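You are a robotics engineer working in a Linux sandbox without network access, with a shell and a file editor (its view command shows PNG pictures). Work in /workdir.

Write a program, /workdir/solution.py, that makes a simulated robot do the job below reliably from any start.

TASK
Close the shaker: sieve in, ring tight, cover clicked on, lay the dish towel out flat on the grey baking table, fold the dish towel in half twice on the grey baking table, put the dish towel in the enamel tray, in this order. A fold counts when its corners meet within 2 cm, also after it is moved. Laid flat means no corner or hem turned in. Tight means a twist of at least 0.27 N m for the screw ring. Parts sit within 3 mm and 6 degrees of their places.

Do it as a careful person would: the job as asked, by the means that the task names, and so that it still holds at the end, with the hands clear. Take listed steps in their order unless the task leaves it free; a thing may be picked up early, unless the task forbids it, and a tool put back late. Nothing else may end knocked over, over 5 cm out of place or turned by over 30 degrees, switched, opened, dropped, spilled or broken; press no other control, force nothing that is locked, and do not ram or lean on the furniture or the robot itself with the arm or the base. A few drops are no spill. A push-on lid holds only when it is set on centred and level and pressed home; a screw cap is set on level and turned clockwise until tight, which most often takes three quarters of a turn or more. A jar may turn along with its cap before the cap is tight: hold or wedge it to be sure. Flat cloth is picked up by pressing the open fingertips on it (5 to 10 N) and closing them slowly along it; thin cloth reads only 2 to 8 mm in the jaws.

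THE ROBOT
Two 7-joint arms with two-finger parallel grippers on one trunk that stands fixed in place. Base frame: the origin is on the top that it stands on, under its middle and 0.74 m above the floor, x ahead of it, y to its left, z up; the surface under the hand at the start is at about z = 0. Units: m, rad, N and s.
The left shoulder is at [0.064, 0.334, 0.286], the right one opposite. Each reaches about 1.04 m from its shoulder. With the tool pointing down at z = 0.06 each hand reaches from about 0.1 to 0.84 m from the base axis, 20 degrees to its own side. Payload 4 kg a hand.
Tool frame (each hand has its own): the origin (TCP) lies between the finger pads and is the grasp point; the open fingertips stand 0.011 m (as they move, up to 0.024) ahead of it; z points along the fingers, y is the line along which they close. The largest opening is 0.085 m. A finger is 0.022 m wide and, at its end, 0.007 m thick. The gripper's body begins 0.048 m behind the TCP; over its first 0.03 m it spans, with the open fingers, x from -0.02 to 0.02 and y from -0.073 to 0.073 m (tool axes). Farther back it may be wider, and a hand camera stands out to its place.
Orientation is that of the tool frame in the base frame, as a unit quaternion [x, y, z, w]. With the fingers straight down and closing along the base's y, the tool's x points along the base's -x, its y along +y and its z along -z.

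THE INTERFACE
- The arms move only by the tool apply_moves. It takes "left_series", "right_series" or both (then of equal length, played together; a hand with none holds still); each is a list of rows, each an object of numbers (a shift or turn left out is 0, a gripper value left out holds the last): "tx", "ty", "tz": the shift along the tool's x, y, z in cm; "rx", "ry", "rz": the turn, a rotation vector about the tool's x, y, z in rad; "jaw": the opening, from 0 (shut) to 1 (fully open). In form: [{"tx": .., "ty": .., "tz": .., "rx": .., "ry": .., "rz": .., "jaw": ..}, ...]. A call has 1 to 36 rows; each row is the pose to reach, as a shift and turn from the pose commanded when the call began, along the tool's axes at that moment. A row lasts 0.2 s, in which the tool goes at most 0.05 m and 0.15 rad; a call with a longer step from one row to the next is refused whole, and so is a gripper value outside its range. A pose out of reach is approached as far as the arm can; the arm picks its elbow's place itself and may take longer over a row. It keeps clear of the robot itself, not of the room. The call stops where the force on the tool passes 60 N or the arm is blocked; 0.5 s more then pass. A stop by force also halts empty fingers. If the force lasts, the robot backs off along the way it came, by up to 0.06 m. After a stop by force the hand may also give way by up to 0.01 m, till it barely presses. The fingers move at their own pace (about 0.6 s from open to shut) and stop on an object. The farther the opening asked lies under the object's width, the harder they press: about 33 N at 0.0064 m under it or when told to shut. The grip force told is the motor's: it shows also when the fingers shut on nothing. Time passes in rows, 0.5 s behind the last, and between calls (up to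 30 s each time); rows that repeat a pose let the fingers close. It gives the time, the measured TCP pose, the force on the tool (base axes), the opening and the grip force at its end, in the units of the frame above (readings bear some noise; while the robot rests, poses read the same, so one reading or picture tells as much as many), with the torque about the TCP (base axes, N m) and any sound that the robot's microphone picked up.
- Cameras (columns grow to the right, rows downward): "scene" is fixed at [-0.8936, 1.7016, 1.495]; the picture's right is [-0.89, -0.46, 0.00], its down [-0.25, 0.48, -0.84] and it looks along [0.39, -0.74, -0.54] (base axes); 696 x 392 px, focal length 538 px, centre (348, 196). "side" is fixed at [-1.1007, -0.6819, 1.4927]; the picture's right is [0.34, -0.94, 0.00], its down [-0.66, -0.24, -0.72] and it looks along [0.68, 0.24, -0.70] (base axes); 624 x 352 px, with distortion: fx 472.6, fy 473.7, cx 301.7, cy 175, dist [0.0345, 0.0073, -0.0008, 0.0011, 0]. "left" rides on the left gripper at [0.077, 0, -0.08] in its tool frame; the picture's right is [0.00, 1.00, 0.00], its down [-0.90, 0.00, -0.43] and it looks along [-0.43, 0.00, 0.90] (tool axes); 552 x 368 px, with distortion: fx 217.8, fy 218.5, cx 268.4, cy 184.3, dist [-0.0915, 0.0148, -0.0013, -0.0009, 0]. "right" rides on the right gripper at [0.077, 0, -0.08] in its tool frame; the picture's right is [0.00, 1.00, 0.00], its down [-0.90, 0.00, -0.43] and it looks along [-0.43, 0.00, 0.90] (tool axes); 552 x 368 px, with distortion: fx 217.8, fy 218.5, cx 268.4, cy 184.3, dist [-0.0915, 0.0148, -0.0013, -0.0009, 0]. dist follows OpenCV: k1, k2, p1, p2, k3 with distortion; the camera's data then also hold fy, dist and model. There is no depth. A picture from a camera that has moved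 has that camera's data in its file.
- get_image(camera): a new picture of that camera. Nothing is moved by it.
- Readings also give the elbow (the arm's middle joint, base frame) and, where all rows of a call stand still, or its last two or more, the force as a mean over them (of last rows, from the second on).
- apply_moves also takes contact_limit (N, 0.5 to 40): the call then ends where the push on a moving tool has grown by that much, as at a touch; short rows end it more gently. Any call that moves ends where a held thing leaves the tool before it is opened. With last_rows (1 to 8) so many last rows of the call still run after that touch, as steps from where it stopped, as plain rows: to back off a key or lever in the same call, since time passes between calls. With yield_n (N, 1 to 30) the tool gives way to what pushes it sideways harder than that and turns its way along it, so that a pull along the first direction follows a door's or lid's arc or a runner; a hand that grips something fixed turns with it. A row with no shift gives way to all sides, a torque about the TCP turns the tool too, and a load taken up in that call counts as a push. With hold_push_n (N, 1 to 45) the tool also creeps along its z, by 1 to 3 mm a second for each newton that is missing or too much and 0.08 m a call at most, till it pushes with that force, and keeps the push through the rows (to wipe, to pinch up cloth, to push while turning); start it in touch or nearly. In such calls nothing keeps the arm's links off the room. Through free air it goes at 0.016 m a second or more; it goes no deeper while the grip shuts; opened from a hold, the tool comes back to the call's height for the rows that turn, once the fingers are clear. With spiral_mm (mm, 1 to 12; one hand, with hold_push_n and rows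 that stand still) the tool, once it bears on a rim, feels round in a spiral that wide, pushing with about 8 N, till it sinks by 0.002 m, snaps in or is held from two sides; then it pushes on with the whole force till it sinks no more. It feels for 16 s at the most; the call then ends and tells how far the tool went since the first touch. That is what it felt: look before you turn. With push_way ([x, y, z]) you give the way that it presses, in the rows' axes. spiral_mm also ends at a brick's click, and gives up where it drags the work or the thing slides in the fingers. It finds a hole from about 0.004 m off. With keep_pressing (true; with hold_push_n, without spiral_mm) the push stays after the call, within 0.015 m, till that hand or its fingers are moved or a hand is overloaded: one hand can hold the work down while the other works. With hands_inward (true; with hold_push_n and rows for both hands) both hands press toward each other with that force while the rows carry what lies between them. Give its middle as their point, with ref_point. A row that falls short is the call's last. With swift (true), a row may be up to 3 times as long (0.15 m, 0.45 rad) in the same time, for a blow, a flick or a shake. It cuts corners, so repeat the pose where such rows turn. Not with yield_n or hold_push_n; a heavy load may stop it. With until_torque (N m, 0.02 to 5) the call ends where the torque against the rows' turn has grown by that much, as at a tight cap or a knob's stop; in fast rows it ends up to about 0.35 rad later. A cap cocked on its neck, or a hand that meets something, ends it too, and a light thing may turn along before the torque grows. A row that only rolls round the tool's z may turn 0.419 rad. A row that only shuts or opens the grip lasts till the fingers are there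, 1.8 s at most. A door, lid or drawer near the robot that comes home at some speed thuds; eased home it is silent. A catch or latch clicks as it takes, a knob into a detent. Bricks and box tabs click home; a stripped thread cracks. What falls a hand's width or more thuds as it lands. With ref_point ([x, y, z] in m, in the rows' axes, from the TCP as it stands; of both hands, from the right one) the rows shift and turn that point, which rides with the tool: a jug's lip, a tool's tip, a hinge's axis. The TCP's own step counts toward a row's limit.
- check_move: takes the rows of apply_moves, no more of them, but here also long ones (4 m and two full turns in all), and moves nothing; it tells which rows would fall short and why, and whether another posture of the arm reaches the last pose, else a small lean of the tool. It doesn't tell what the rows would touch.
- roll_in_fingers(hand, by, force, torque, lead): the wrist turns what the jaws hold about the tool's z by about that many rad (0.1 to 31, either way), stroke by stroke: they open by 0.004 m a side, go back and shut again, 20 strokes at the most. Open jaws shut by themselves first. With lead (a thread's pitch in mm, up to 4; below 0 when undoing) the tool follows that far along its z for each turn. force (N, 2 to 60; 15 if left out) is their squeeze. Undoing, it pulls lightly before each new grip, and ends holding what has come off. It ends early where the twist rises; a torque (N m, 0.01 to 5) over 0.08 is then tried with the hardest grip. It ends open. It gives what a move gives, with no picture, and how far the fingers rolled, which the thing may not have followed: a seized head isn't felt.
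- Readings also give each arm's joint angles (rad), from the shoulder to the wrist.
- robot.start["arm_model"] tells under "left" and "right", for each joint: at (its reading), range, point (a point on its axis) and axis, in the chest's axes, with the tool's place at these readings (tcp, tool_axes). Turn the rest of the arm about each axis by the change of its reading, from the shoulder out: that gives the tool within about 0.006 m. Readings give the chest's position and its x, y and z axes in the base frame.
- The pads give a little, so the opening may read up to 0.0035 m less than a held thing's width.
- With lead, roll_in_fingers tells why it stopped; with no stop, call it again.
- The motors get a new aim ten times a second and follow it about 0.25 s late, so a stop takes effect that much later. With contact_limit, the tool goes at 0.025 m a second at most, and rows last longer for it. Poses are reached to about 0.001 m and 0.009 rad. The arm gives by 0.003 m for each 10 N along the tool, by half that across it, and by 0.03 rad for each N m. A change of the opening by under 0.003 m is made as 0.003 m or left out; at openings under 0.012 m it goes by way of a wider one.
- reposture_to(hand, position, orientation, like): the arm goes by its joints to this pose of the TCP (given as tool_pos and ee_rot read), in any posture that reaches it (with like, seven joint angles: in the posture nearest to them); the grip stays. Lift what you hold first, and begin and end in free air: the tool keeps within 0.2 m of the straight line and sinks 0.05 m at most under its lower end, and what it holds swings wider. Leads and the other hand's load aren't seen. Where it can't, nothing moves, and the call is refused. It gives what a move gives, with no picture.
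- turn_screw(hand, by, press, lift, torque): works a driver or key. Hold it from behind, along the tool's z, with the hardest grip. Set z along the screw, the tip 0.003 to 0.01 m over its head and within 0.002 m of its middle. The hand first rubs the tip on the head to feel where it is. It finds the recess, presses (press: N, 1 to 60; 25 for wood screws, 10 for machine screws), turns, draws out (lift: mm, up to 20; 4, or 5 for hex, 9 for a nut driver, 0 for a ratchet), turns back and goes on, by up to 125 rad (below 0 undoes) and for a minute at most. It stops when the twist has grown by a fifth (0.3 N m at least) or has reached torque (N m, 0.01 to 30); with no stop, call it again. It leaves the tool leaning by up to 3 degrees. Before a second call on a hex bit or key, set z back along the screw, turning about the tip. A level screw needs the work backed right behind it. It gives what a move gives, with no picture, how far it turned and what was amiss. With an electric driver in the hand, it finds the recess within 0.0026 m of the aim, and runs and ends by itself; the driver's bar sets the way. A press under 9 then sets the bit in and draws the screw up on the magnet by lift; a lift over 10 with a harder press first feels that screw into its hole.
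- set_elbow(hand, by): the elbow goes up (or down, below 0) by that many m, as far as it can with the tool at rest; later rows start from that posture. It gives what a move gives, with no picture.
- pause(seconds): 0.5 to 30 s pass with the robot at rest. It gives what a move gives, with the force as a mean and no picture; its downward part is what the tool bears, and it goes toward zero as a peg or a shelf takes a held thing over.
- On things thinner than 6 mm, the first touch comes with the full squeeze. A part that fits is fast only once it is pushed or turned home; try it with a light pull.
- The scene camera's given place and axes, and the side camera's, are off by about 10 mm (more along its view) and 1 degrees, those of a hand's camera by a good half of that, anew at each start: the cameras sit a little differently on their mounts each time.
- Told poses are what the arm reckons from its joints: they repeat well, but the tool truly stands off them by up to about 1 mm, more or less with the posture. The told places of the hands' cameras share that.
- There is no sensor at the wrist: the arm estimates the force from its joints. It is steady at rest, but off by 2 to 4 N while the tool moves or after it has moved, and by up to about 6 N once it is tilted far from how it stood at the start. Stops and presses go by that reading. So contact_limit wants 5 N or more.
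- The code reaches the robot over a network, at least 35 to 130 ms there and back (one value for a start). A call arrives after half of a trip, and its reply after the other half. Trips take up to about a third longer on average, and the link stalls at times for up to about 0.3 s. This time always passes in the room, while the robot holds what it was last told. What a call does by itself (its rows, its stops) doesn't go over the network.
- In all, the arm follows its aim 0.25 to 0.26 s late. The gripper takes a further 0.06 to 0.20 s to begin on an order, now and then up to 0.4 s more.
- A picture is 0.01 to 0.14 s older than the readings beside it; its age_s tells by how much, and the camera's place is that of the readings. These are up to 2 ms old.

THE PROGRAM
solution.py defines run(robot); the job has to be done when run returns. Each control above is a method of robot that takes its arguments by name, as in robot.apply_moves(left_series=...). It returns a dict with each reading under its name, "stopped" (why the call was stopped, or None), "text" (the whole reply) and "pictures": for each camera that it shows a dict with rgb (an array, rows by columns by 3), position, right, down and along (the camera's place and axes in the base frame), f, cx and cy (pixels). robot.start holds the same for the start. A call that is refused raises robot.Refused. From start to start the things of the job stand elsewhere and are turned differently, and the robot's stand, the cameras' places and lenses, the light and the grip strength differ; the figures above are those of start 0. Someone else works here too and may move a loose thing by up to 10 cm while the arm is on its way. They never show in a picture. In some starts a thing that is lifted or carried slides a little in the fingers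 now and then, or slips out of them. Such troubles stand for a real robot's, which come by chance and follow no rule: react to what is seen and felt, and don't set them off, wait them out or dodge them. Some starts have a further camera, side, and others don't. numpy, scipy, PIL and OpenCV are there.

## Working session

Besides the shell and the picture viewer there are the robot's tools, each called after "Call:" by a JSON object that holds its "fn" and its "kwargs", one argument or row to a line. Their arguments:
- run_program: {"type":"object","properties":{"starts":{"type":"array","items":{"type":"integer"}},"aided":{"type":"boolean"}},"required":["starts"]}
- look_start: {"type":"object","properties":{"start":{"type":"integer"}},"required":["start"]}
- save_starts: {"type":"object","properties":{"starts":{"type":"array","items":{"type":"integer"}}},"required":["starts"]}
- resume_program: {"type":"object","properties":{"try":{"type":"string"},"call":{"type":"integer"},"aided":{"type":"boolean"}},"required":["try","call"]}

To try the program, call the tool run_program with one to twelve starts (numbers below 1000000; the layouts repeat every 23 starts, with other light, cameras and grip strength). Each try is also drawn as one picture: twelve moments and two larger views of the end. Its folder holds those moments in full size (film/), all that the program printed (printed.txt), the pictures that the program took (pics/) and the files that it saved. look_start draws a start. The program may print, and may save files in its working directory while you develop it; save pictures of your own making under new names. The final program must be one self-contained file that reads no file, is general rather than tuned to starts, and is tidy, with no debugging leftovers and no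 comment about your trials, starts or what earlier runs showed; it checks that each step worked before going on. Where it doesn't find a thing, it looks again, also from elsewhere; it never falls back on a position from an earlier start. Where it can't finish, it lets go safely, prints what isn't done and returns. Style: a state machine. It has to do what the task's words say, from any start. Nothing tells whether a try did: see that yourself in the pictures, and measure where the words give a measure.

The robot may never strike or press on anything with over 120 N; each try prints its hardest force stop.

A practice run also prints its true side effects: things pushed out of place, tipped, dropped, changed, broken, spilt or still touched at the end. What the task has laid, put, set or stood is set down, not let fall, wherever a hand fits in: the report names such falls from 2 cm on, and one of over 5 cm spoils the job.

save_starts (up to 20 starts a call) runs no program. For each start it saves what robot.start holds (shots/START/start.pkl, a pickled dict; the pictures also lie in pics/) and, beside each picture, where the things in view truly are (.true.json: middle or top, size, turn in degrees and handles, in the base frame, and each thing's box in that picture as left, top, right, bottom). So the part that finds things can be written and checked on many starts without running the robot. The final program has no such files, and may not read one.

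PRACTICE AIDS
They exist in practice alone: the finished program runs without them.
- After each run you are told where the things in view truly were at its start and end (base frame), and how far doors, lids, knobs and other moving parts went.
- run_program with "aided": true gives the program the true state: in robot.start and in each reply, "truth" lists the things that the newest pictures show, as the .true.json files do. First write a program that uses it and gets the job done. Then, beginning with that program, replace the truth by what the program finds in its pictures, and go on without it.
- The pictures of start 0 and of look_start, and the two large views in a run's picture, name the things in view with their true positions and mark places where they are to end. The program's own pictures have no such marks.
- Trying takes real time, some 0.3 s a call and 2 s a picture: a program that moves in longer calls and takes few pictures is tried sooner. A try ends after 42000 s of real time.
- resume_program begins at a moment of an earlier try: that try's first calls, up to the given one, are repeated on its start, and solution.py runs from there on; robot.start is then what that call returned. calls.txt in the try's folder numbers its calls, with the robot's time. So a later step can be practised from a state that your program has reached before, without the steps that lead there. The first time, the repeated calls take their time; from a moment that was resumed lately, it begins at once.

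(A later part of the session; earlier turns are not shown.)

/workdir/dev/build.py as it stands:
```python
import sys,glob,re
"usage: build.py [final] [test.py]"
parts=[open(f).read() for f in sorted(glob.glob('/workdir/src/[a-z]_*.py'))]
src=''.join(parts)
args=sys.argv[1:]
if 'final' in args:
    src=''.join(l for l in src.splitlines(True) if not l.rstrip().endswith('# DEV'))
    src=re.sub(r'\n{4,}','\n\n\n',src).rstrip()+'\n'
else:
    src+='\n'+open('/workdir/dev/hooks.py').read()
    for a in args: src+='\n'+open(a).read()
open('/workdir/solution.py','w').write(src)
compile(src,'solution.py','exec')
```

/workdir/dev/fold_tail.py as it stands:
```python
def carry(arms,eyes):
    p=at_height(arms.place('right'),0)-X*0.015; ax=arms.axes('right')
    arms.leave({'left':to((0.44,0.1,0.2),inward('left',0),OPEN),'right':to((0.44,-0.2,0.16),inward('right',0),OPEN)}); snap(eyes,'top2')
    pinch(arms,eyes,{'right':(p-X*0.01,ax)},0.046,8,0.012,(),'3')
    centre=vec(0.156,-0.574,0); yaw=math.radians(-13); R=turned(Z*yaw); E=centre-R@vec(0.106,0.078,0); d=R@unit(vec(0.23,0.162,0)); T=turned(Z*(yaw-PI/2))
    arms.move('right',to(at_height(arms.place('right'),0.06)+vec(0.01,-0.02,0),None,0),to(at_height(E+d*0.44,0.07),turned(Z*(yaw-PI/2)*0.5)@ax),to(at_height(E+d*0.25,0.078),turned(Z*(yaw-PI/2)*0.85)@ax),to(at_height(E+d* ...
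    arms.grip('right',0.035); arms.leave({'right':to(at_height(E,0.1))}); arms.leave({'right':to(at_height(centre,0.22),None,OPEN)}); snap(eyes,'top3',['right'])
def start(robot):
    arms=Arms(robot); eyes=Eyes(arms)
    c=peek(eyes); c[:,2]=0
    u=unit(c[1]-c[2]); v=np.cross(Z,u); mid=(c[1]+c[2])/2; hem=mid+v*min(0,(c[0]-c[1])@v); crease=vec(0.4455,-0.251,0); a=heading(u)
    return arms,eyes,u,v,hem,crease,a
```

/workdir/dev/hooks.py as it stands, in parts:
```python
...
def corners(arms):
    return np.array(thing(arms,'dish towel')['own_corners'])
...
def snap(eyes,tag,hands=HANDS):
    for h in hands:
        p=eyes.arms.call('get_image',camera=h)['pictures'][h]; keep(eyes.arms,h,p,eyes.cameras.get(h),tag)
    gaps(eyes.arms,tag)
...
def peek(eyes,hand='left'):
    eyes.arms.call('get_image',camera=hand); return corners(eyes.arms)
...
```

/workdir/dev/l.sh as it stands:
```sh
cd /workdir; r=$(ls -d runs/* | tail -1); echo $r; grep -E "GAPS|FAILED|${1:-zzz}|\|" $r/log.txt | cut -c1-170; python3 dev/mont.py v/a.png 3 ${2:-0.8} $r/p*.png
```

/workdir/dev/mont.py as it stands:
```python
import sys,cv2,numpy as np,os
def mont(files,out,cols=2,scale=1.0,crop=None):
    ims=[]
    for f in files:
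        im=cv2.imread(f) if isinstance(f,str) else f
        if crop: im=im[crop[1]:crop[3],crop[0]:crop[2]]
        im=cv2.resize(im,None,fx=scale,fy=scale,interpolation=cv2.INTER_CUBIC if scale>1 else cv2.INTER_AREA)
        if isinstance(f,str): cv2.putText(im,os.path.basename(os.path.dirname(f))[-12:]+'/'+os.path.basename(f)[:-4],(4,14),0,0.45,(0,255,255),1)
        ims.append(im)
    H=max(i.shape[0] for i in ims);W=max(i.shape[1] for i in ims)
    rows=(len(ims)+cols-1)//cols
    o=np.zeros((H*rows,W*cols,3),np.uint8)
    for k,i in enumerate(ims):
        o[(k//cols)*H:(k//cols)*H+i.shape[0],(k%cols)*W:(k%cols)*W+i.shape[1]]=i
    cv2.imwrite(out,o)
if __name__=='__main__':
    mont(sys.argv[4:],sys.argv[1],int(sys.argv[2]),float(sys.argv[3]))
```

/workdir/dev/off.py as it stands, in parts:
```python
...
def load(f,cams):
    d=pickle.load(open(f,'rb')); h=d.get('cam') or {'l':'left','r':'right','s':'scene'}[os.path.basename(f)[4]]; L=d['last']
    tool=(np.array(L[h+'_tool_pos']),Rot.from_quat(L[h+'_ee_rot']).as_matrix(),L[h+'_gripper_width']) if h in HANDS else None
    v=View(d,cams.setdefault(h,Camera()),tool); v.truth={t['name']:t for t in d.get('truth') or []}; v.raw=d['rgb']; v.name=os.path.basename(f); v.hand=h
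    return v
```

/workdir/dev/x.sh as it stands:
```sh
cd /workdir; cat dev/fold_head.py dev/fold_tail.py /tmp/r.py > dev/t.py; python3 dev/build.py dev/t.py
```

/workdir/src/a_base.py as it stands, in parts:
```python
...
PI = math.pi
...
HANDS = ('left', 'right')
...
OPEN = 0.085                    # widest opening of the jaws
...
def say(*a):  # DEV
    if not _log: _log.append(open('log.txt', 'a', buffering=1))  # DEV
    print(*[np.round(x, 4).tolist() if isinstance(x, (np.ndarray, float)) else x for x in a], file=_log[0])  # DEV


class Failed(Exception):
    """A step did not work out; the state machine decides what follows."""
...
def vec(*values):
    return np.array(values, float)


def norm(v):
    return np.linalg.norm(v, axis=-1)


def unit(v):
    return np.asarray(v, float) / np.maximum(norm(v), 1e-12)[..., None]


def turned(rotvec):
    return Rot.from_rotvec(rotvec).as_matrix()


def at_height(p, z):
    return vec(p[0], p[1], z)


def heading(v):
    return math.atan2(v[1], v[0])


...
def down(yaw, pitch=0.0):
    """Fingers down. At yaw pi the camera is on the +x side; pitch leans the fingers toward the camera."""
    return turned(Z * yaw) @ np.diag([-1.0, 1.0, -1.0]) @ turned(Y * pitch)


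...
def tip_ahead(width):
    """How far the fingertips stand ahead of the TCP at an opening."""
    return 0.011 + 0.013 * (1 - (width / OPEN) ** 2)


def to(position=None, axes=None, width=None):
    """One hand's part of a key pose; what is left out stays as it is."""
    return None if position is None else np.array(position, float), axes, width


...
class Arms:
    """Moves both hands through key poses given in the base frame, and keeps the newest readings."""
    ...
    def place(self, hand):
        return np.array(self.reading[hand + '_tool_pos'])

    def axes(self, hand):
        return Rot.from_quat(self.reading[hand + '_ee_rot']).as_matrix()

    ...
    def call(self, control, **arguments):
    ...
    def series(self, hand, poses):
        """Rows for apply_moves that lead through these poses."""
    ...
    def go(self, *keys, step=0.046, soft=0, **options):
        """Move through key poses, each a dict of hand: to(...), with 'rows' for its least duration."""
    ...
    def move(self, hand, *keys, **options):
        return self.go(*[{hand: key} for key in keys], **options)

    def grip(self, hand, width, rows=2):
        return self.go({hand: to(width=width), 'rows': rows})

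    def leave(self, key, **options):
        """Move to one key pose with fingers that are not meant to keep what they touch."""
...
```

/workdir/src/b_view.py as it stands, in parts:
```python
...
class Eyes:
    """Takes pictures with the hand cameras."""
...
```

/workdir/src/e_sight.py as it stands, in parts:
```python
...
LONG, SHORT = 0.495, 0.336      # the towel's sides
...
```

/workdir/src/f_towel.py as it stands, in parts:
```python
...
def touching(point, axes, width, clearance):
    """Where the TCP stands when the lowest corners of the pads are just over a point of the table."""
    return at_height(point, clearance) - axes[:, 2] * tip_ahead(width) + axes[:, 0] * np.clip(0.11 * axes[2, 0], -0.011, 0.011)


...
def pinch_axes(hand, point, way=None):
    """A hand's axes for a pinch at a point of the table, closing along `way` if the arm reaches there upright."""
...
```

```bash
cd /workdir; cat src/b_view.py; for r in 027 031 032 036 037; do ls runs/${r}_start0/*.pkl | tail -2; done; python3 - <<'E'
import pickle,glob
for r in ('027','031','032'):
    for h in 'lr':
        f=sorted(glob.glob('/workdir/runs/%s_start0/p*%s.pkl'%(r,h)))
        if f:
            d=pickle.load(open(f[-1],'rb')); print(f[-1],d.get('mount'),d.get('grey'))
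E
```

```text
# ---------------------------------------------------------------- pictures

class Camera:
    """What is learnt about a camera: its offset from the told pose (own axes) and how it renders grey."""

    def __init__(self):
        self.mount, self.grey = np.zeros(6), None


class View:
    """One picture, with its geometry and its colours relative to the grey table."""

    def __init__(self, picture, camera, tool=None, load=None):
        self.camera, self.tool, self.load = camera, tool, load
        self.told = np.array(picture['position'], float)
        self.told_axes = Rot.from_matrix(np.column_stack([picture[k] for k in ('right', 'down', 'along')])).as_matrix()
        self.focal = vec(picture['f'], picture.get('fy', picture['f']))
        self.centre = vec(picture['cx'], picture['cy'])
        self.dist = np.array(picture.get('dist', np.zeros(5)), float)
        rgb = picture['rgb'].astype(np.float32)
        level = rgb.mean(axis=2)
        bright = (level >= np.median(level)) & (rgb.max(axis=2) < 250)
        if camera.grey is None:
            camera.grey = np.median(rgb[bright] / level[bright, None], axis=0)
        self.rgb = rgb / (camera.grey * np.median(level[bright])).astype(np.float32)
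        red, green, blue = cv2.split(cv2.GaussianBlur(self.rgb, (0, 0), 0.6))
        self.level = (red + green + blue) / 3
        self.redness = np.log((red + 0.06) / (green + 0.06))
        self.yellowness = np.log((green + 0.06) / (blue + 0.06))
        self.colour = cv2.merge([self.level, 1.5 * (red - green), 1.5 * (green - blue)])

    @property
    def place(self):
        return self.told + self.told_axes @ self.camera.mount[:3]

    @property
    def axes(self):
        return self.told_axes @ turned(self.camera.mount[3:])

    def project(self, points):
        local = (points - self.place) @ self.axes
        flat = local[..., :2] / np.maximum(local[..., 2:], 1e-3)
        x, y = np.moveaxis(flat / np.maximum(norm(flat) / 2, 1)[..., None], -1, 0)
        k1, k2, p1, p2, k3 = self.dist
        r2 = x * x + y * y
        scale = 1 + r2 * (k1 + r2 * (k2 + r2 * k3))
        return np.stack([x * scale + 2 * p1 * x * y + p2 * (r2 + 2 * x * x),
                         y * scale + 2 * p2 * x * y + p1 * (r2 + 2 * y * y)], axis=-1) * self.focal + self.centre

    def rays(self, pixels):
        matrix = np.array([[self.focal[0], 0, self.centre[0]], [0, self.focal[1], self.centre[1]], [0, 0, 1]])
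        flat = cv2.undistortPoints(np.array(pixels, float).reshape(-1, 1, 2), matrix, self.dist).reshape(-1, 2)
        return unit(np.c_[flat, np.ones(len(flat))] @ self.axes.T)

    def on_plane(self, pixels, height):
        rays = self.rays(pixels)
        return self.place + rays * ((height - self.place[2]) / np.minimum(rays[:, 2:], -1e-3))

    def clear(self, solids=(), margin=3):
        """1 where the picture is hidden neither by the hand's fingers and load nor by the hull of one of the solids."""
        mask = np.ones(self.level.shape, np.uint8)
        solids = list(solids)
        if self.tool is not None:
            position, axes, width = self.tool
            tip, half = tip_ahead(width), width / 2
            sections = [(0.011, half, half + 0.008, tip), (0.011, half, half + 0.012, tip - 0.036),
                        (0.019, half - 0.006, half + 0.03, tip - 0.042), (0.02, 0, 0.075, -0.055)]
            solids += [] if self.load is None else [position + self.load @ axes.T]
            for side in (-1, 1):
                rims = [[(x * s, y * side, z) for s in (-1, 1) for y in (inner, outer)] for x, inner, outer, z in sections]
                solids += [position + np.array(a + b) @ axes.T for a, b in zip(rims, rims[1:])]
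        for solid in solids:
            cv2.fillConvexPoly(mask, cv2.convexHull(np.round(self.project(solid)).astype(np.int32)), 0)
        return cv2.erode(mask, np.ones((2 * margin + 1,) * 2), borderValue=0).astype(np.float32)


def sample(image, pixels):
    """Values of an image at an array of pixel positions of any shape; 0 outside."""
    flat = pixels.reshape(-1, 2).astype(np.float32)
    grid = np.resize(flat, (-(-len(flat) // 1024), 1024, 2))
    values = cv2.remap(image, grid[..., 0], grid[..., 1], cv2.INTER_LINEAR)
    return values.reshape(-1, *image.shape[2:])[:len(flat)].reshape(pixels.shape[:-1] + image.shape[2:])


def blobs(mask, least=1):
    """The connected parts of a mask, largest first."""
    _, labels, stats, _ = cv2.connectedComponentsWithStats(mask.astype(np.uint8))
    return [labels == i + 1 for i in np.argsort(-stats[1:, cv2.CC_STAT_AREA]) if stats[i + 1, cv2.CC_STAT_AREA] >= least]


def pixels_of(mask):
    return np.argwhere(mask)[:, ::-1].astype(float)


def outward(view, points, along):
    """Pixels of points on a curve, and the curve's normals in the picture (to the right of `along`, seen from above)."""
    pixels = view.project(points)
    tangent = unit(view.project(points + along * 0.0005) - pixels)
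    return pixels, np.stack([-tangent[..., 1], tangent[..., 0]], axis=-1)


def nearest_edges(image, pixels, normals, reach):
    """Offset along each normal to the best edge within reach, and its contrast. In a
    one-channel image only edges count that fall along the normal."""
    steps = np.arange(-reach - 1, reach + 1.01, 0.25)
    profile = sample(image, pixels[:, None] + steps[:, None] * normals[:, None])
    fall = profile[:, :-6] - profile[:, 6:]
    contrast, steps = norm(fall) if fall.ndim == 3 else fall, steps[3:-3]
    peak = np.pad((contrast[:, 1:-1] >= contrast[:, :-2]) & (contrast[:, 1:-1] > contrast[:, 2:]), ((0, 0), (1, 1)))
    best = np.argmax(peak * contrast * np.exp(-(steps / reach) ** 2), axis=1).clip(1, len(steps) - 2)
    before, top, after = (contrast[np.arange(len(best)), best + i] for i in (-1, 0, 1))
    shift = np.clip((before - after) / np.minimum(2 * (before - 2 * top + after), -1e-6), -0.5, 0.5)
    return steps[best] + 0.25 * shift, top * peak[np.arange(len(best)), best]


def fit_outline(guess, outline, sights, reaches, prior, faint=0.05):
    """Fit a model's outline to the edges in pictures.

    outline(values, view) gives points, tangents and which of them show; sights are (view, image, clear mask);
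    prior(values) gives further residuals. Returns the values and the share of the outline found in place."""
    values = np.array(guess, float)
    for reach in reaches:
        found, shown = [], 0
        for view, image, clear in sights:
            points, along, shows = outline(values, view)
            pixels, normals = outward(view, points, along)
            offset, contrast = nearest_edges(image, pixels, normals, reach)
            shows = shows & (sample(clear, pixels) > 0.9)
            weight = np.sqrt(np.clip(contrast / (3 * faint), 0, 1)) * (contrast > faint) * shows
            found.append((view, pixels + normals * offset[:, None], normals, weight))
            shown += shows.sum()

        def misses(v):
            return np.concatenate([((view.project(outline(v, view)[0]) - edge) * normals).sum(axis=1) * weight
                                   for view, edge, normals, weight in found])

        scale = 0.25 * reach
        values = least_squares(lambda v: np.r_[np.arcsinh(misses(v) / scale) * scale, prior(v)], values,
                               x_scale=0.01, max_nfev=12).x
    weights = np.concatenate([f[3] for f in found])
    return values, ((np.abs(misses(values)) < 0.8 * weights) & (weights > 0)).sum() / max(shown, 12)


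class Eyes:
    """Takes pictures with the hand cameras."""

    def __init__(self, arms):
        self.arms, self.cameras = arms, {h: Camera() for h in HANDS}

    def look(self, hand, load=None):
        """A new view; load is the outline of what the hand holds, as points in the tool's frame."""
        picture = self.arms.call('get_image', camera=hand)['pictures'][hand]
        keep(self.arms, hand, picture, self.cameras[hand])  # DEV
        return View(picture, self.cameras[hand], (self.arms.place(hand), self.arms.axes(hand), self.arms.width(hand)), load)

    def look_from(self, hand, position, axes, load=None):
        self.arms.travel(hand, position, axes, OPEN if load is None else None)
        return self.look(hand, load)

runs/027_start0/p018rend.pkl
runs/027_start0/p019l.pkl
runs/031_start0/p016r.pkl
runs/031_start0/p018r.pkl
runs/032_start0/p016l.pkl
runs/032_start0/p017r.pkl
runs/036_start0/p021l.pkl
runs/036_start0/p022r.pkl
runs/037_start0/p008r.pkl
runs/037_start0/p013r.pkl
/workdir/runs/027_start0/p019l.pkl None None
/workdir/runs/027_start0/p002rover.pkl None None
/workdir/runs/031_start0/p018r.pkl [0. 0. 0. 0. 0. 0.] None
/workdir/runs/032_start0/p016l.pkl [0. 0. 0. 0. 0. 0.] None
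/workdir/runs/032_start0/p017r.pkl [0. 0. 0. 0. 0. 0.] None
```

```bash
cd /workdir; cat > dev/fold_head.py <<'E'
def pinch(arms,eyes,spots,w,push,clearance,before=(),tag='',pre=False):
    goals={h:touching(p,ax,w,clearance) for h,(p,ax) in spots.items()}
    arms.go(*before,{h:to(goals[h]+Z*0.04,spots[h][1],w) for h in spots},{h:to(goals[h]) for h in spots})
    if pre: snap(eyes,'before'+tag,list(spots))
    rows=[{}]*2+[{'jaw':float(x/OPEN)} for x in np.arange(w-0.01,0.012,-0.01)]+[{'jaw':0}]
    arms.call('apply_moves',**{h+'_series':rows for h in spots},hold_push_n=push)
    snap(eyes,'after'+tag,list(spots)[:1])
def fold(arms,eyes,length,start,turn,way,tag,lean=0.0,drag=0.05):
    held={h:(arms.place(h)+arms.axes(h)[:,2]*tip_ahead(0),arms.axes(h)) for h in HANDS}; mid=at_height(sum(p for p,_ in held.values())/2,0); R=turned(Z*turn)
    def both(p,z,R=R,width=0,a=0,back=0):
        L=turned(np.cross(Z,way)*a*lean)
        return {h:to(at_height(p+R@(q-mid),z)-(L@R@ax)[:,2]*(tip_ahead(0)+back),L@R@ax,width) for h,(q,ax) in held.items()}
    arms.go(both(mid,length*0.8,np.eye(3)),both(mid,length+0.015,np.eye(3)),both(start,length+0.012),soft=3); snap(eyes,'apex'+tag,['right'])
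    c=corners(arms)
    if norm(c[0]-c[1])>0.06: raise Failed('fell')
    T=length+drag
    arms.go(*[both(start+way*s,z,a=a) for s,z,a in ((0.065,length-0.033,0.2),(0.125,length-0.083,0.5),(T-0.038,0.04,0.9),(T,0.013,1))],soft=3); snap(eyes,'end'+tag,['right'])
    arms.go({**both(start+way*T,0.013+0.006*lean,width=0.025,a=1),'rows':2})
    arms.leave(both(start+way*(T+0.01),0.02,width=None,a=1,back=0.06))
    return start+way*T
def fold1(arms,eyes):
    c=peek(eyes); c[:,2]=0; c[3]=c[0]+c[2]-c[1]
    far,near=(c[0]+c[1])/2,(c[2]+c[3])/2; u=unit(far-near); a=heading(u); w=0.046
    spots={'right':(far-u*0.024,down(a+PI,0.1)),'left':(near+u*0.016,down(a+PI,0))}
    pinch(arms,eyes,spots,w,10,0.003,[{'left':to((0.38,0.15,0.15),spots['left'][1],w),'right':to((0.56,-0.15,0.15),spots['right'][1],w)}],'1')
    end=fold(arms,eyes,LONG/2,vec(0.44,-0.19,0),-a,Y,'1')
    arms.leave({'left':to((0.42,0.15,0.17),down(PI/2),OPEN),'right':to((0.48,-0.14,0.17),down(PI/2),OPEN)}); snap(eyes,'top1')
def fold2(arms,eyes,land=-100,lean=0.75,end=(0.42,-0.06,0)):
    c=peek(eyes); c[:,2]=0
    u=unit(c[0]-c[3]) if abs(norm(c[0]-c[3])-SHORT)<0.004 else unit(c[1]-c[2]); v=np.cross(Z,u); mid=c[1]-u*(SHORT/2+0.002)+u*((c[0]-c[1])@u)/2; hem=mid+v*max(0,(c[0]-c[1])@v); crease=mid+v*((c[0]-c[1])@v/2+LONG/2-0.002); a=heading(u)
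    spots={'right':(hem+v*0.014,down(a+0.5*PI)),'left':(crease-v*0.018,down(a+0.5*PI))}
    pinch(arms,eyes,spots,0.08,10,0.006,(),'2')
    way=turned(Z*math.radians(land))[:,0]
    end=fold(arms,eyes,SHORT/2,vec(*end)-way*(SHORT/2+0.05),math.radians(land+180)-a,way,'2',lean)
    arms.leave({'left':to((0.36,0.15,0.2),down(PI),OPEN),'right':to((0.48,-0.2,0.16),down(PI*1.2),OPEN)}); snap(eyes,'top2')
E
cat > /tmp/r.py <<'E'
def run(robot):
    arms=Arms(robot); eyes=Eyes(arms)
    try:
        fold1(arms,eyes); fold2(arms,eyes)
    except Failed as e: say('FAILED',e)
E
sh dev/x.sh
```

```text
(no output)
```

Call:
{"fn": "resume_program", "kwargs": {
  "try": "009_start0",
  "call": 69,
  "aided": true
}}

```text
start 0: the program ran to its end; ended at 112 s after 5 calls; force stops 0; side effects: dish towel is still touched; picture: runs/042_start0/film.png
truly, at the start (base frame, m): sieve top middle [0.218, 0.227, 0.022], turned -108.0 degrees; screw ring middle [0.04, 0.197, 0.02], turned 28.0 degrees; dust cover middle [0.08, 0.115, 0.019], turned -90.0 degrees; dish towel middle [0.241, -0.214, 0.027], its own corners [[0.339, -0.291, 0.001], [0.203, -0.223, 0.001], [0.115, -0.237, 0.003], [0.339, -0.244, 0.043]], 16% lying open; grey baking table top [0.33, -0.23, 0.0], turned 90.0 degrees; towel tray top [0.156, -0.574, 0.004], turned -103.0 degrees; enamel tray middle [0.156, -0.574, 0.014], turned -103.0 degrees
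truly, at the end (base frame, m): sieve top middle [0.218, 0.227, 0.022], turned -108.0 degrees; screw ring middle [0.04, 0.197, 0.02], turned 28.0 degrees; dust cover middle [0.08, 0.115, 0.019], turned -90.0 degrees; dish towel middle [0.458, -0.079, 0.145], its own corners [[0.63, -0.093, 0.027], [0.622, -0.083, 0.034], [0.287, -0.072, 0.025], [0.3, -0.097, 0.038]], 8% lying open; grey baking table top [0.33, -0.23, 0.0], turned 90.0 degrees; towel tray top [0.156, -0.574, 0.004], turned -103.0 degrees; shaker can middle [0.195, 0.125, 0.055], turned -90.0 degrees; small drying board middle [0.135, 0.16, 0.006], turned -90.0 degrees
```

```bash
sh /workdir/dev/l.sh apply 0.6
```

```text
runs/042_start0
2 apply t=105.1(9) l [0.3132, -0.0038, 0.0238] F[0.5, -0.7, 1.8] w0.0461 g0 r [0.617, -0.0139, 0.0256] F[-0.7, -0.4, -0.2] w0.0464 g0
3 apply t=108.1(15) l [0.3145, -0.0043, 0.0258] F[1.6, 0.8, 8.2] w0.0024 g32 r [0.6188, -0.0119, 0.0259] F[-1.5, 0.0, 9.3] w0.0024 g32
GAPS after1 (642 -231 1) (643 211 1) (302 225 1) (305 -218 12) 01:442 32:443 03:337 12:341 02:568 13:546 0.91
5 apply t=111.6(17) l [0.3047, -0.0636, 0.2812] F[0.2, 1.4, 0.3] w0.0024 g33 r [0.6065, -0.0807, 0.2795] F[-0.9, 1.0, 1.3] w0.0024 g32
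    | left hand out of reach, approached as far as the arm can: row 10 (row 10: the arm would meet the other arm; short by 0.015 m and 0.0 rad)
FAILED a pose was out of reach
```

View /workdir/v/a.png

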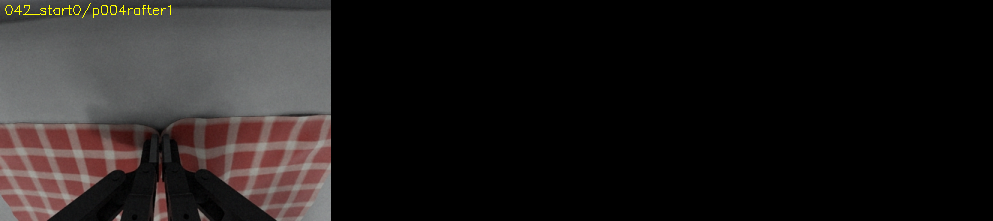

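```bash
cd /workdir; python3 - <<'E'
s=open('dev/fold_head.py').read()
s=s.replace("spots={'right':(far-u*0.024,down(a+PI,0.1)),'left':(near+u*0.016,down(a+PI,0))}","spots={'left':(far-u*0.020,down(a+PI,0.05)),'right':(near+u*0.016,down(a+PI,0))}")
s=s.replace("[{'left':to((0.38,0.15,0.15),spots['left'][1],w),'right':to((0.56,-0.15,0.15),spots['right'][1],w)}]","[{'left':to((0.56,0.15,0.15),spots['left'][1],w),'right':to((0.38,-0.15,0.15),spots['right'][1],w)}]")
s=s.replace("vec(0.44,-0.19,0)","vec(0.46,-0.07,0)")
s=s.replace("arms.leave({'left':to((0.42,0.15,0.17),down(PI/2),OPEN),'right':to((0.48,-0.14,0.17),down(PI/2),OPEN)})","arms.leave({'left':to((0.5,0.27,0.17),down(PI/2),OPEN),'right':to((0.42,0.0,0.17),down(PI/2),OPEN)})")
open('dev/fold_head.py','w').write(s)
E
sh dev/x.sh
```

```text
(no output)
```

Call:
{"fn": "resume_program", "kwargs": {
  "try": "009_start0",
  "call": 69,
  "aided": true
}}

```text
start 0: the program ran to its end; ended at 142 s after 26 calls; force stops 0; side effects: none; picture: runs/043_start0/film.png
truly, at the start (base frame, m): sieve top middle [0.218, 0.227, 0.022], turned -108.0 degrees; screw ring middle [0.04, 0.197, 0.02], turned 28.0 degrees; dust cover middle [0.08, 0.115, 0.019], turned -90.0 degrees; dish towel middle [0.241, -0.214, 0.027], its own corners [[0.339, -0.291, 0.001], [0.203, -0.223, 0.001], [0.115, -0.237, 0.003], [0.339, -0.244, 0.043]], 16% lying open; grey baking table top [0.33, -0.23, 0.0], turned 90.0 degrees; towel tray top [0.156, -0.574, 0.004], turned -103.0 degrees; enamel tray middle [0.156, -0.574, 0.014], turned -103.0 degrees
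truly, at the end (base frame, m): sieve top middle [0.218, 0.227, 0.022], turned -108.0 degrees; screw ring middle [0.04, 0.197, 0.02], turned 28.0 degrees; dust cover middle [0.08, 0.115, 0.019], turned -90.0 degrees; dish towel middle [0.44, -0.007, 0.004], its own corners [[0.571, 0.053, 0.003], [0.565, 0.054, 0.003], [0.572, 0.054, 0.001], [0.547, 0.02, 0.001]], 26% lying open; grey baking table top [0.33, -0.23, 0.0], turned 90.0 degrees; towel tray top [0.156, -0.574, 0.004], turned -103.0 degrees; shaker can middle [0.195, 0.125, 0.055], turned -90.0 degrees; small drying board middle [0.135, 0.16, 0.006], turned -90.0 degrees
```

```bash
sh /workdir/dev/l.sh apply 0.6
```

```text
runs/043_start0
2 apply t=104.4(6) l [0.6175, -0.013, 0.0236] F[0.9, -0.6, 15.4] w0.0464 g1 r [0.3124, -0.0034, 0.023] F[-1.0, 0.1, 2.4] w0.0464 g1
3 apply t=111.7(38) l [0.6196, -0.0135, 0.0261] F[-0.3, 0.7, 11.2] w0.0024 g32 r [0.3128, -0.0029, 0.0256] F[0.3, 1.1, 8.9] w0.0056 g4
GAPS after1 (630 -242 1) (642 210 1) (302 228 1) (293 -216 12) 01:452 32:444 03:338 12:340 02:573 13:550 0.92
5 apply t=114.6(14) l [0.6106, -0.0703, 0.2755] F[-1.0, 1.9, 1.1] w0.0024 g33 r [0.3062, -0.0696, 0.2793] F[-0.1, 0.3, 0.0] w0.0024 g32
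GAPS apex1 (631 -72 19) (622 -67 20) (282 -68 24) (297 -85 33) 01:10 32:24 03:334 12:340 02:349 13:325 0.06
7 apply t=117.7(15) l [0.6119, 0.2261, 0.0359] F[0.0, 0.2, 1.1] w0.0024 g32 r [0.3047, 0.2288, 0.0382] F[-1.1, 0.3, 3.2] w0.0024 g32
GAPS end1 (630 -5 2) (624 4 1) (279 13 1) (291 7 12) 01:10 32:17 03:339 12:345 02:351 13:333 0.49
9 apply t=118.7(4) l [0.6139, 0.227, 0.0377] F[0.1, 0.0, 0.9] w0.0253 g0 r [0.3063, 0.2268, 0.0355] F[-1.5, 1.4, 1.6] w0.0256 g0
10 apply t=119.8(3) l [0.6098, 0.2383, 0.105] F[0.1, 0.8, 1.5] w0.0253 g0 r [0.3054, 0.2376, 0.1047] F[-0.6, -0.1, 0.1] w0.0256 g0
11 apply t=123.2(4) l [0.499, 0.2695, 0.1684] F[1.1, 0.5, 0.7] w0.0851 g0 r [0.4193, -0.0006, 0.1693] F[-1.7, 0.5, -0.3] w0.0851 g0
GAPS top1 (630 -5 2) (624 4 1) (280 13 1) (291 7 12) 01:10 32:16 03:339 12:344 02:350 13:333 0.5
15 apply t=125.0(3) l [0.4652, 0.2326, 0.0187] F[-0.6, 1.2, 0.1] w0.0800 g0 r [0.4582, 0.024, 0.0184] F[-0.8, 0.0, 2.1] w0.0803 g0
16 apply t=129.6(29) l [0.4661, 0.2325, 0.0263] F[-0.3, 0.5, 9.6] w0.0035 g33 r [0.4595, 0.0252, 0.0263] F[-1.0, 0.5, 10.1] w0.0040 g32
GAPS after2 (593 -7 2) (590 2 1) (320 5 1) (332 4 13) 01:9 32:17 03:261 12:270 02:273 13:258 0.41
18 apply t=134.0(32) l [0.3569, 0.1719, 0.2002] F[0.3, 0.9, 0.2] w0.0035 g32 r [0.5578, 0.1361, 0.1976] F[-0.6, 0.8, -0.8] w0.0040 g33
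GAPS apex2 (589 145 37) (578 141 36) (586 138 34) (572 106 50) 01:11 32:38 03:44 12:8 02:8 13:38 0.07
20 apply t=137.0(23) l [0.3151, -0.0589, 0.0306] F[-1.1, 1.9, 1.2] w0.0032 g33 r [0.5182, -0.0938, 0.0315] F[-1.6, 1.2, 1.0] w0.0040 g33
GAPS end2 (572 52 3) (565 54 3) (572 54 1) (547 20 1) 01:7 32:42 03:40 12:7 02:2 13:38 0.25
22 apply t=138.0(5) l [0.315, -0.0579, 0.0349] F[-0.1, 1.1, 1.2] w0.0256 g0 r [0.5202, -0.0934, 0.035] F[-2.5, 0.7, 0.8] w0.0248 g0
23 apply t=139.0(3) l [0.3058, -0.1087, 0.0807] F[0.1, 1.2, 1.2] w0.0253 g0 r [0.5098, -0.1436, 0.0817] F[-3.4, 1.3, -0.3] w0.0248 g0
24 apply t=141.8(3) l [0.3605, 0.1504, 0.2005] F[-0.2, 1.0, -0.2] w0.0851 g0 r [0.4816, -0.2001, 0.1601] F[-0.5, 0.6, 0.6] w0.0851 g0
GAPS top2 (571 53 3) (565 54 3) (572 54 1) (547 20 1) 01:6 32:42 03:40 12:7 02:2 13:38 0.26
```

View /workdir/v/a.png

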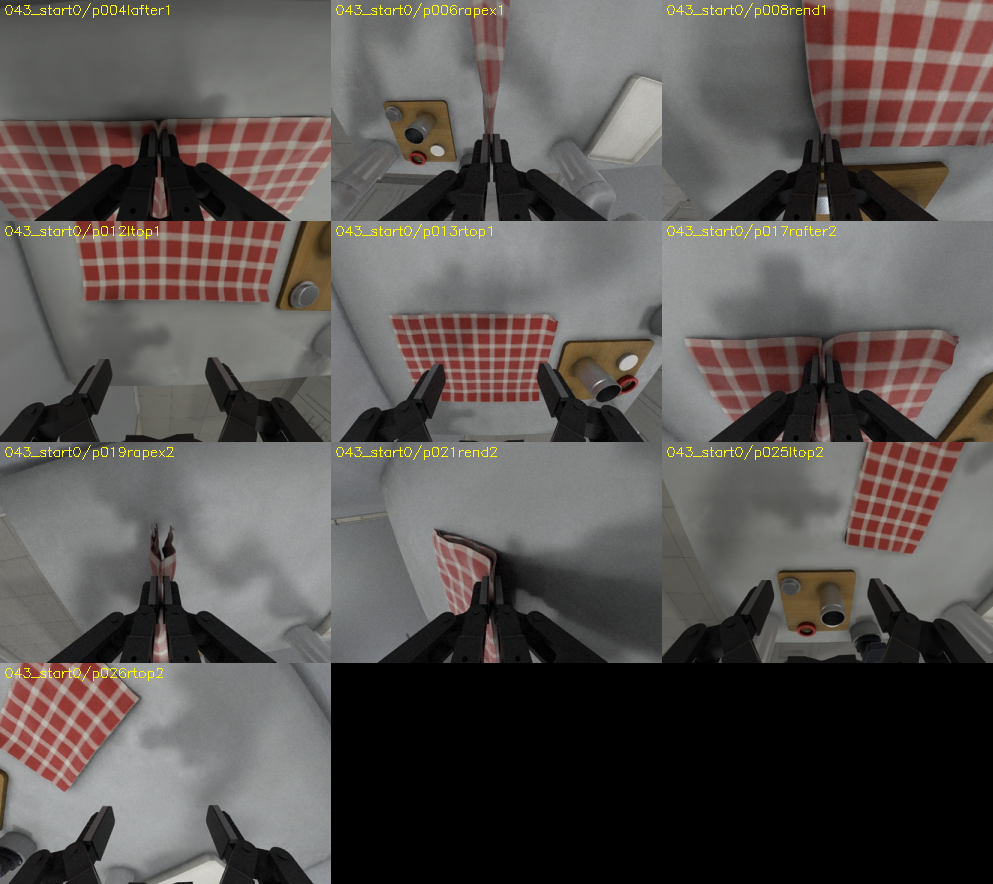

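```bash
cd /workdir; cat > dev/fold_tail.py <<'E'
def edge_pinch(arms,eyes,tip,out,w=0.065,outside=0.007,thick=0.0048,push=8):
    base=pinch_axes('right',tip,out); p=tip+out*(outside-w/2)
    def ax(width): return turned(np.cross(Z,out)*math.asin(thick/(max(width,0.016)+0.004)))@base
    goal=touching(p,ax(w),w,0.008)
    arms.go({'right':to(goal+Z*0.05,ax(w),w)},{'right':to(goal)}); snap(eyes,'before3',['right'])
    ws=[w,w]+list(np.arange(w-0.01,0.012,-0.01))+[0]
    rows=arms.series('right',[(goal+(ax(w)-ax(x))[:,2]*0.02,ax(x),x) for x in ws])
    arms.call('apply_moves',right_series=rows,hold_push_n=push); snap(eyes,'after3',['right'])
    return base
def carry(arms,eyes,land,z=0.07):
    c=peek(eyes,'right')[:3].mean(axis=0)*[1,1,0]; R0=turned(Z*math.radians(land+90)); tip=c-R0@vec(0.245,0.166,0); out=-R0@unit(vec(1,1,0))
    ax=edge_pinch(arms,eyes,tip,out)
    centre=vec(0.156,-0.574,0); yaw=math.radians(-13); R=turned(Z*yaw); E=centre-R@vec(0.112,0.075,0)
    T=lambda deg:turned(Z*math.radians(deg-(land+90)))@ax
    arms.move('right',to(at_height(arms.place('right')+vec(-0.005,-0.03,0),0.045),ax,0),to((0.37,-0.28,0.045),T(40)),to((0.44,-0.45,0.05),T(55)),to((0.39,-0.53,z),T(20)),soft=3); snap(eyes,'mid',['right'])
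    arms.move('right',to((0.25,-0.575,z+0.008),T(-15)),to(at_height(E+X*0.03,z),T(-15)),to(at_height(E,0.04)),soft=3); snap(eyes,'tray',['right'])
    arms.grip('right',0.03); arms.leave({'right':to(at_height(E,0.1))}); arms.leave({'right':to(at_height(centre+vec(0.03,-0.05,0),0.22),down(PI*0.8),OPEN)}); snap(eyes,'top3',['right'])
E
cat > /tmp/r.py <<'E'
def run(robot):
    arms=Arms(robot); eyes=Eyes(arms)
    try:
        fold2(arms,eyes,-82,0.65,(0.46,-0.06,0)); carry(arms,eyes,-82)
    except Failed as e: say('FAILED',e)
E
sh dev/x.sh; tail -16 runs/043_start0/calls.txt | head -5
```

```text
80 123.2 s apply_moves
81 123.2 s get_image
82 123.3 s get_image
83 123.3 s get_image
84 125.0 s apply_moves
```

Call:
{"fn": "resume_program", "kwargs": {
  "try": "043_start0",
  "call": 82,
  "aided": true
}}

```text
start 0: the program ran to its end; ended at 143 s after 10 calls; force stops 0; side effects: none; picture: runs/044_start0/film.png
truly, at the start (base frame, m): sieve top middle [0.218, 0.227, 0.022], turned -108.0 degrees; screw ring middle [0.04, 0.197, 0.02], turned 28.0 degrees; dust cover middle [0.08, 0.115, 0.019], turned -90.0 degrees; dish towel middle [0.241, -0.214, 0.027], its own corners [[0.339, -0.291, 0.001], [0.203, -0.223, 0.001], [0.115, -0.237, 0.003], [0.339, -0.244, 0.043]], 16% lying open; grey baking table top [0.33, -0.23, 0.0], turned 90.0 degrees; towel tray top [0.156, -0.574, 0.004], turned -103.0 degrees; enamel tray middle [0.156, -0.574, 0.014], turned -103.0 degrees
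truly, at the end (base frame, m): sieve top middle [0.218, 0.227, 0.022], turned -108.0 degrees; screw ring middle [0.04, 0.197, 0.02], turned 28.0 degrees; dust cover middle [0.08, 0.115, 0.019], turned -90.0 degrees; dish towel middle [0.463, -0.004, 0.004], its own corners [[0.57, 0.095, 0.004], [0.565, 0.095, 0.003], [0.57, 0.097, 0.001], [0.561, 0.063, 0.001]], 26% lying open; grey baking table top [0.33, -0.23, 0.0], turned 90.0 degrees; towel tray top [0.156, -0.574, 0.004], turned -103.0 degrees; shaker can middle [0.195, 0.125, 0.055], turned -90.0 degrees; small drying board middle [0.135, 0.16, 0.006], turned -90.0 degrees
```

```bash
sh /workdir/dev/l.sh apply 0.7
```

```text
runs/044_start0
2 apply t=125.1(4) l [0.4642, 0.2322, 0.0181] F[-0.4, 1.4, 0.4] w0.0800 g0 r [0.4581, 0.0233, 0.0177] F[-0.8, 0.0, 1.9] w0.0803 g0
3 apply t=133.8(57) l [0.4659, 0.2328, 0.0262] F[-1.2, 1.0, 10.3] w0.0040 g8 r [0.4594, 0.0245, 0.0263] F[-1.7, -1.4, 10.9] w0.0040 g32
GAPS after2 (594 -7 2) (590 2 1) (321 6 1) (332 5 13) 01:9 32:16 03:262 12:269 02:273 13:258 0.4
5 apply t=138.6(32) l [0.3269, 0.1398, 0.1998] F[0.7, 1.1, -0.6] w0.0040 g8 r [0.531, 0.1698, 0.1967] F[-0.5, 0.1, 0.9] w0.0040 g32
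GAPS apex2 (554 190 36) (547 186 36) (553 184 33) (554 152 49) 01:8 32:35 03:40 12:7 02:6 13:37 0.06
7 apply t=141.3(20) l [0.3598, -0.089, 0.0322] F[0.6, 0.9, 2.3] w0.0040 g7 r [0.5656, -0.0597, 0.0328] F[-2.1, 1.8, 0.6] w0.0040 g32
GAPS end2 (570 95 4) (565 94 3) (570 97 1) (561 62 1) 01:5 32:36 03:34 12:6 02:3 13:32 0.24
9 apply t=142.3(7) l [0.3587, -0.0898, 0.0369] F[0.6, 2.1, 0.9] w0.0253 g0 r [0.5649, -0.0594, 0.0351] F[-1.3, 1.5, -0.8] w0.0248 g0
10 apply t=143.4(5) l [0.3648, -0.1298, 0.0806] F[0.3, 0.7, 1.6] w0.0253 g0 r [0.5722, -0.106, 0.0869] F[-0.7, 0.4, 0.6] w0.0248 g0
    | left hand out of reach, approached as far as the arm can: row 2 (row 2: joint 6 at its end (1 is at the shoulder); short by 0.008 m and 0.0 rad)
FAILED a pose was out of reach
```

View /workdir/v/a.png

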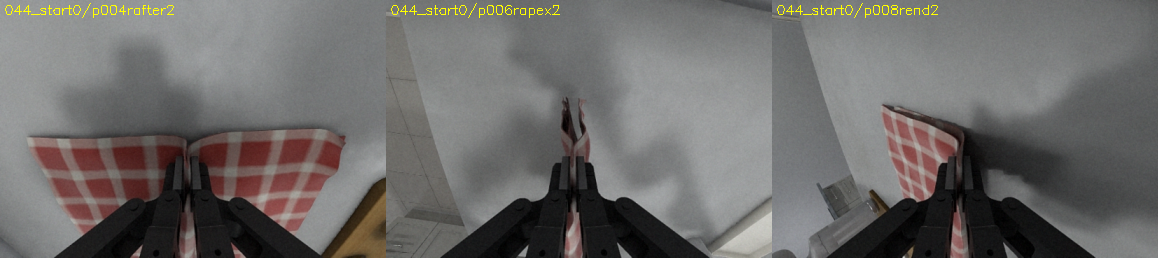

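```bash
cd /workdir; cat > /tmp/r.py <<'E'
def run(robot):
    arms=Arms(robot); eyes=Eyes(arms)
    try:
        arms.leave({'left':to((0.38,0.2,0.2),down(PI),OPEN),'right':to((0.46,-0.1,0.16),down(PI*1.1),OPEN)})
        carry(arms,eyes,-82)
    except Failed as e: say('FAILED',e)
E
sh dev/x.sh
```

```text
(no output)
```

Call:
{"fn": "resume_program", "kwargs": {
  "try": "044_start0",
  "call": 92,
  "aided": true
}}

```text
start 0: the program ran to its end; ended at 165 s after 14 calls; force stops 0; side effects: none; picture: runs/045_start0/film.png
truly, at the start (base frame, m): sieve top middle [0.218, 0.227, 0.022], turned -108.0 degrees; screw ring middle [0.04, 0.197, 0.02], turned 28.0 degrees; dust cover middle [0.08, 0.115, 0.019], turned -90.0 degrees; dish towel middle [0.241, -0.214, 0.027], its own corners [[0.339, -0.291, 0.001], [0.203, -0.223, 0.001], [0.115, -0.237, 0.003], [0.339, -0.244, 0.043]], 16% lying open; grey baking table top [0.33, -0.23, 0.0], turned 90.0 degrees; towel tray top [0.156, -0.574, 0.004], turned -103.0 degrees; enamel tray middle [0.156, -0.574, 0.014], turned -103.0 degrees
truly, at the end (base frame, m): sieve top middle [0.218, 0.227, 0.022], turned -108.0 degrees; screw ring middle [0.04, 0.197, 0.02], turned 28.0 degrees; dust cover middle [0.08, 0.115, 0.019], turned -90.0 degrees; dish towel middle [0.149, -0.602, 0.01], its own corners [[0.277, -0.556, 0.01], [0.278, -0.55, 0.008], [0.287, -0.553, 0.006], [0.293, -0.578, 0.005]], 26% lying open; grey baking table top [0.33, -0.23, 0.0], turned 90.0 degrees; towel tray top [0.156, -0.574, 0.004], turned -103.0 degrees; enamel tray middle [0.156, -0.574, 0.014], turned -103.0 degrees; shaker can middle [0.195, 0.125, 0.055], turned -90.0 degrees; small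 drying board middle [0.135, 0.16, 0.006], turned -90.0 degrees
```

```bash
sh /workdir/dev/l.sh apply 0.9
```

```text
runs/045_start0
1 apply t=146.4(6) l [0.3796, 0.2007, 0.2003] F[0.6, 0.1, 1.1] w0.0851 g0 r [0.4601, -0.1, 0.1608] F[-0.7, -0.1, 0.7] w0.0851 g0
3 apply t=149.2(5) r [0.3625, -0.0849, 0.0234] F[-0.7, -0.2, 0.6] w0.0653 g0
GAPS before3 (570 95 4) (565 95 3) (570 97 1) (561 63 1) 01:5 32:35 03:33 12:5 02:3 13:32 0.26
5 apply t=152.2(27) r [0.3627, -0.0849, 0.0254] F[-2.1, 0.2, 8.2] w0.0035 g32
GAPS after3 (556 89 5) (556 92 3) (562 94 1) (553 60 1) 01:3 32:35 03:29 12:6 02:8 13:32 0.25
7 apply t=156.5(44) r [0.3885, -0.5308, 0.0688] F[0.4, -0.1, -0.9] w0.0035 g32
GAPS mid (463 -300 5) (462 -297 3) (465 -292 1) (476 -326 1) 01:3 32:35 03:29 12:6 02:9 13:32 0.25
9 apply t=159.7(32) r [0.0298, -0.621, 0.0399] F[0.3, 0.3, 2.2] w0.0035 g33
GAPS tray (276 -556 10) (277 -550 8) (287 -553 6) (293 -578 5) 01:6 32:25 03:28 12:10 02:12 13:32 0.26
11 apply t=161.1(10) r [0.0299, -0.6209, 0.0398] F[-0.1, 0.3, 0.4] w0.0304 g0
12 apply t=162.0(6) r [0.0297, -0.6226, 0.1002] F[-0.9, 0.0, 1.8] w0.0304 g0
13 apply t=164.7(3) r [0.1849, -0.6242, 0.2196] F[0.4, 0.5, 1.9] w0.0848 g0
GAPS top3 (277 -556 10) (278 -550 8) (287 -553 6) (293 -578 5) 01:6 32:25 03:27 12:9 02:11 13:31 0.26
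```

View /workdir/v/a.png

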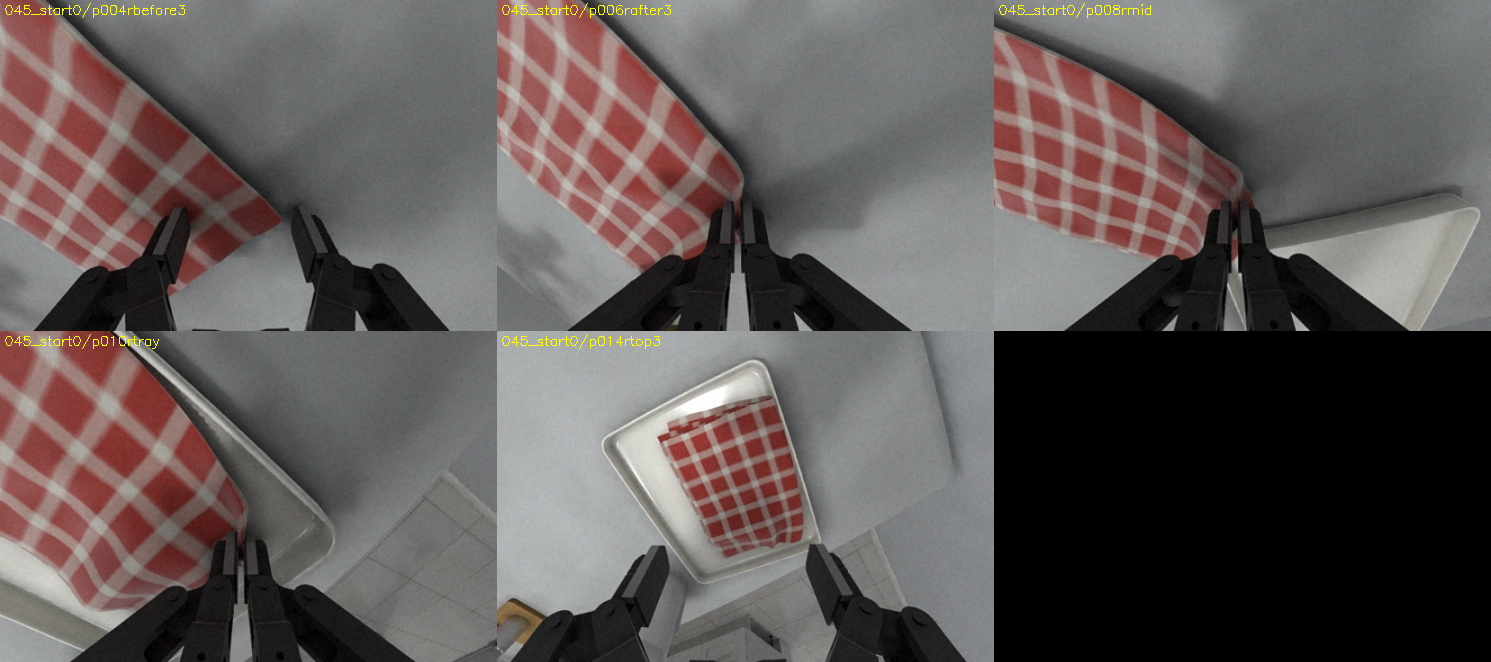

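```bash
cd /workdir; cat > /tmp/r.py <<'E'
def run(robot):
    arms=Arms(robot); eyes=Eyes(arms)
    c=peek(eyes); c[:,2]=0; t=c[0]+c[2]-c[1]; out=unit(vec(-0.3,-1,0)); ax=down(heading(out)+PI*1.5); say(t)
    P=lambda s,z:to(touching(t+X*0.006+out*s,ax,0,z),ax,0)
    try:
        arms.go({'right':P(-0.04,0.08),'left':to((0.45,0.3,0.2))}); snap(eyes,'a',['right'])
        for T in (1,4,10):
            arms.move('right',P(-0.045,0.02),P(-0.04,0.003),P(-0.008,0.003),P(-0.008,0.0))
            arms.call('pause',seconds=T); snap(eyes,'p',['right'])
            arms.leave({'right':P(-0.008,0.05)}); snap(eyes,'f',['right'])
    except Failed as e: say('FAILED',e)
E
sh dev/x.sh
```

```text
(no output)
```

Call:
{"fn": "resume_program", "kwargs": {
  "try": "009_start0",
  "call": 69,
  "aided": true
}}

```text
start 0: the program ran to its end; ended at 128 s after 18 calls; force stops 0; side effects: none; picture: runs/046_start0/film.png
truly, at the start (base frame, m): sieve top middle [0.218, 0.227, 0.022], turned -108.0 degrees; screw ring middle [0.04, 0.197, 0.02], turned 28.0 degrees; dust cover middle [0.08, 0.115, 0.019], turned -90.0 degrees; dish towel middle [0.241, -0.214, 0.027], its own corners [[0.339, -0.291, 0.001], [0.203, -0.223, 0.001], [0.115, -0.237, 0.003], [0.339, -0.244, 0.043]], 16% lying open; grey baking table top [0.33, -0.23, 0.0], turned 90.0 degrees; towel tray top [0.156, -0.574, 0.004], turned -103.0 degrees; enamel tray middle [0.156, -0.574, 0.014], turned -103.0 degrees
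truly, at the end (base frame, m): sieve top middle [0.218, 0.227, 0.022], turned -108.0 degrees; screw ring middle [0.04, 0.197, 0.02], turned 28.0 degrees; dust cover middle [0.08, 0.115, 0.019], turned -90.0 degrees; dish towel middle [0.464, -0.009, 0.001], its own corners [[0.628, -0.261, 0.001], [0.637, 0.232, 0.001], [0.299, 0.243, 0.001], [0.286, -0.25, 0.007]], 100% lying open; grey baking table top [0.33, -0.23, 0.0], turned 90.0 degrees; towel tray top [0.156, -0.574, 0.004], turned -103.0 degrees; shaker can middle [0.195, 0.125, 0.055], turned -90.0 degrees; enamel tray middle [0.156, -0.574, 0.014], turned -103.0 degrees; small drying board middle [0.135, 0.16, 0.006], turned -90.0 degrees
```

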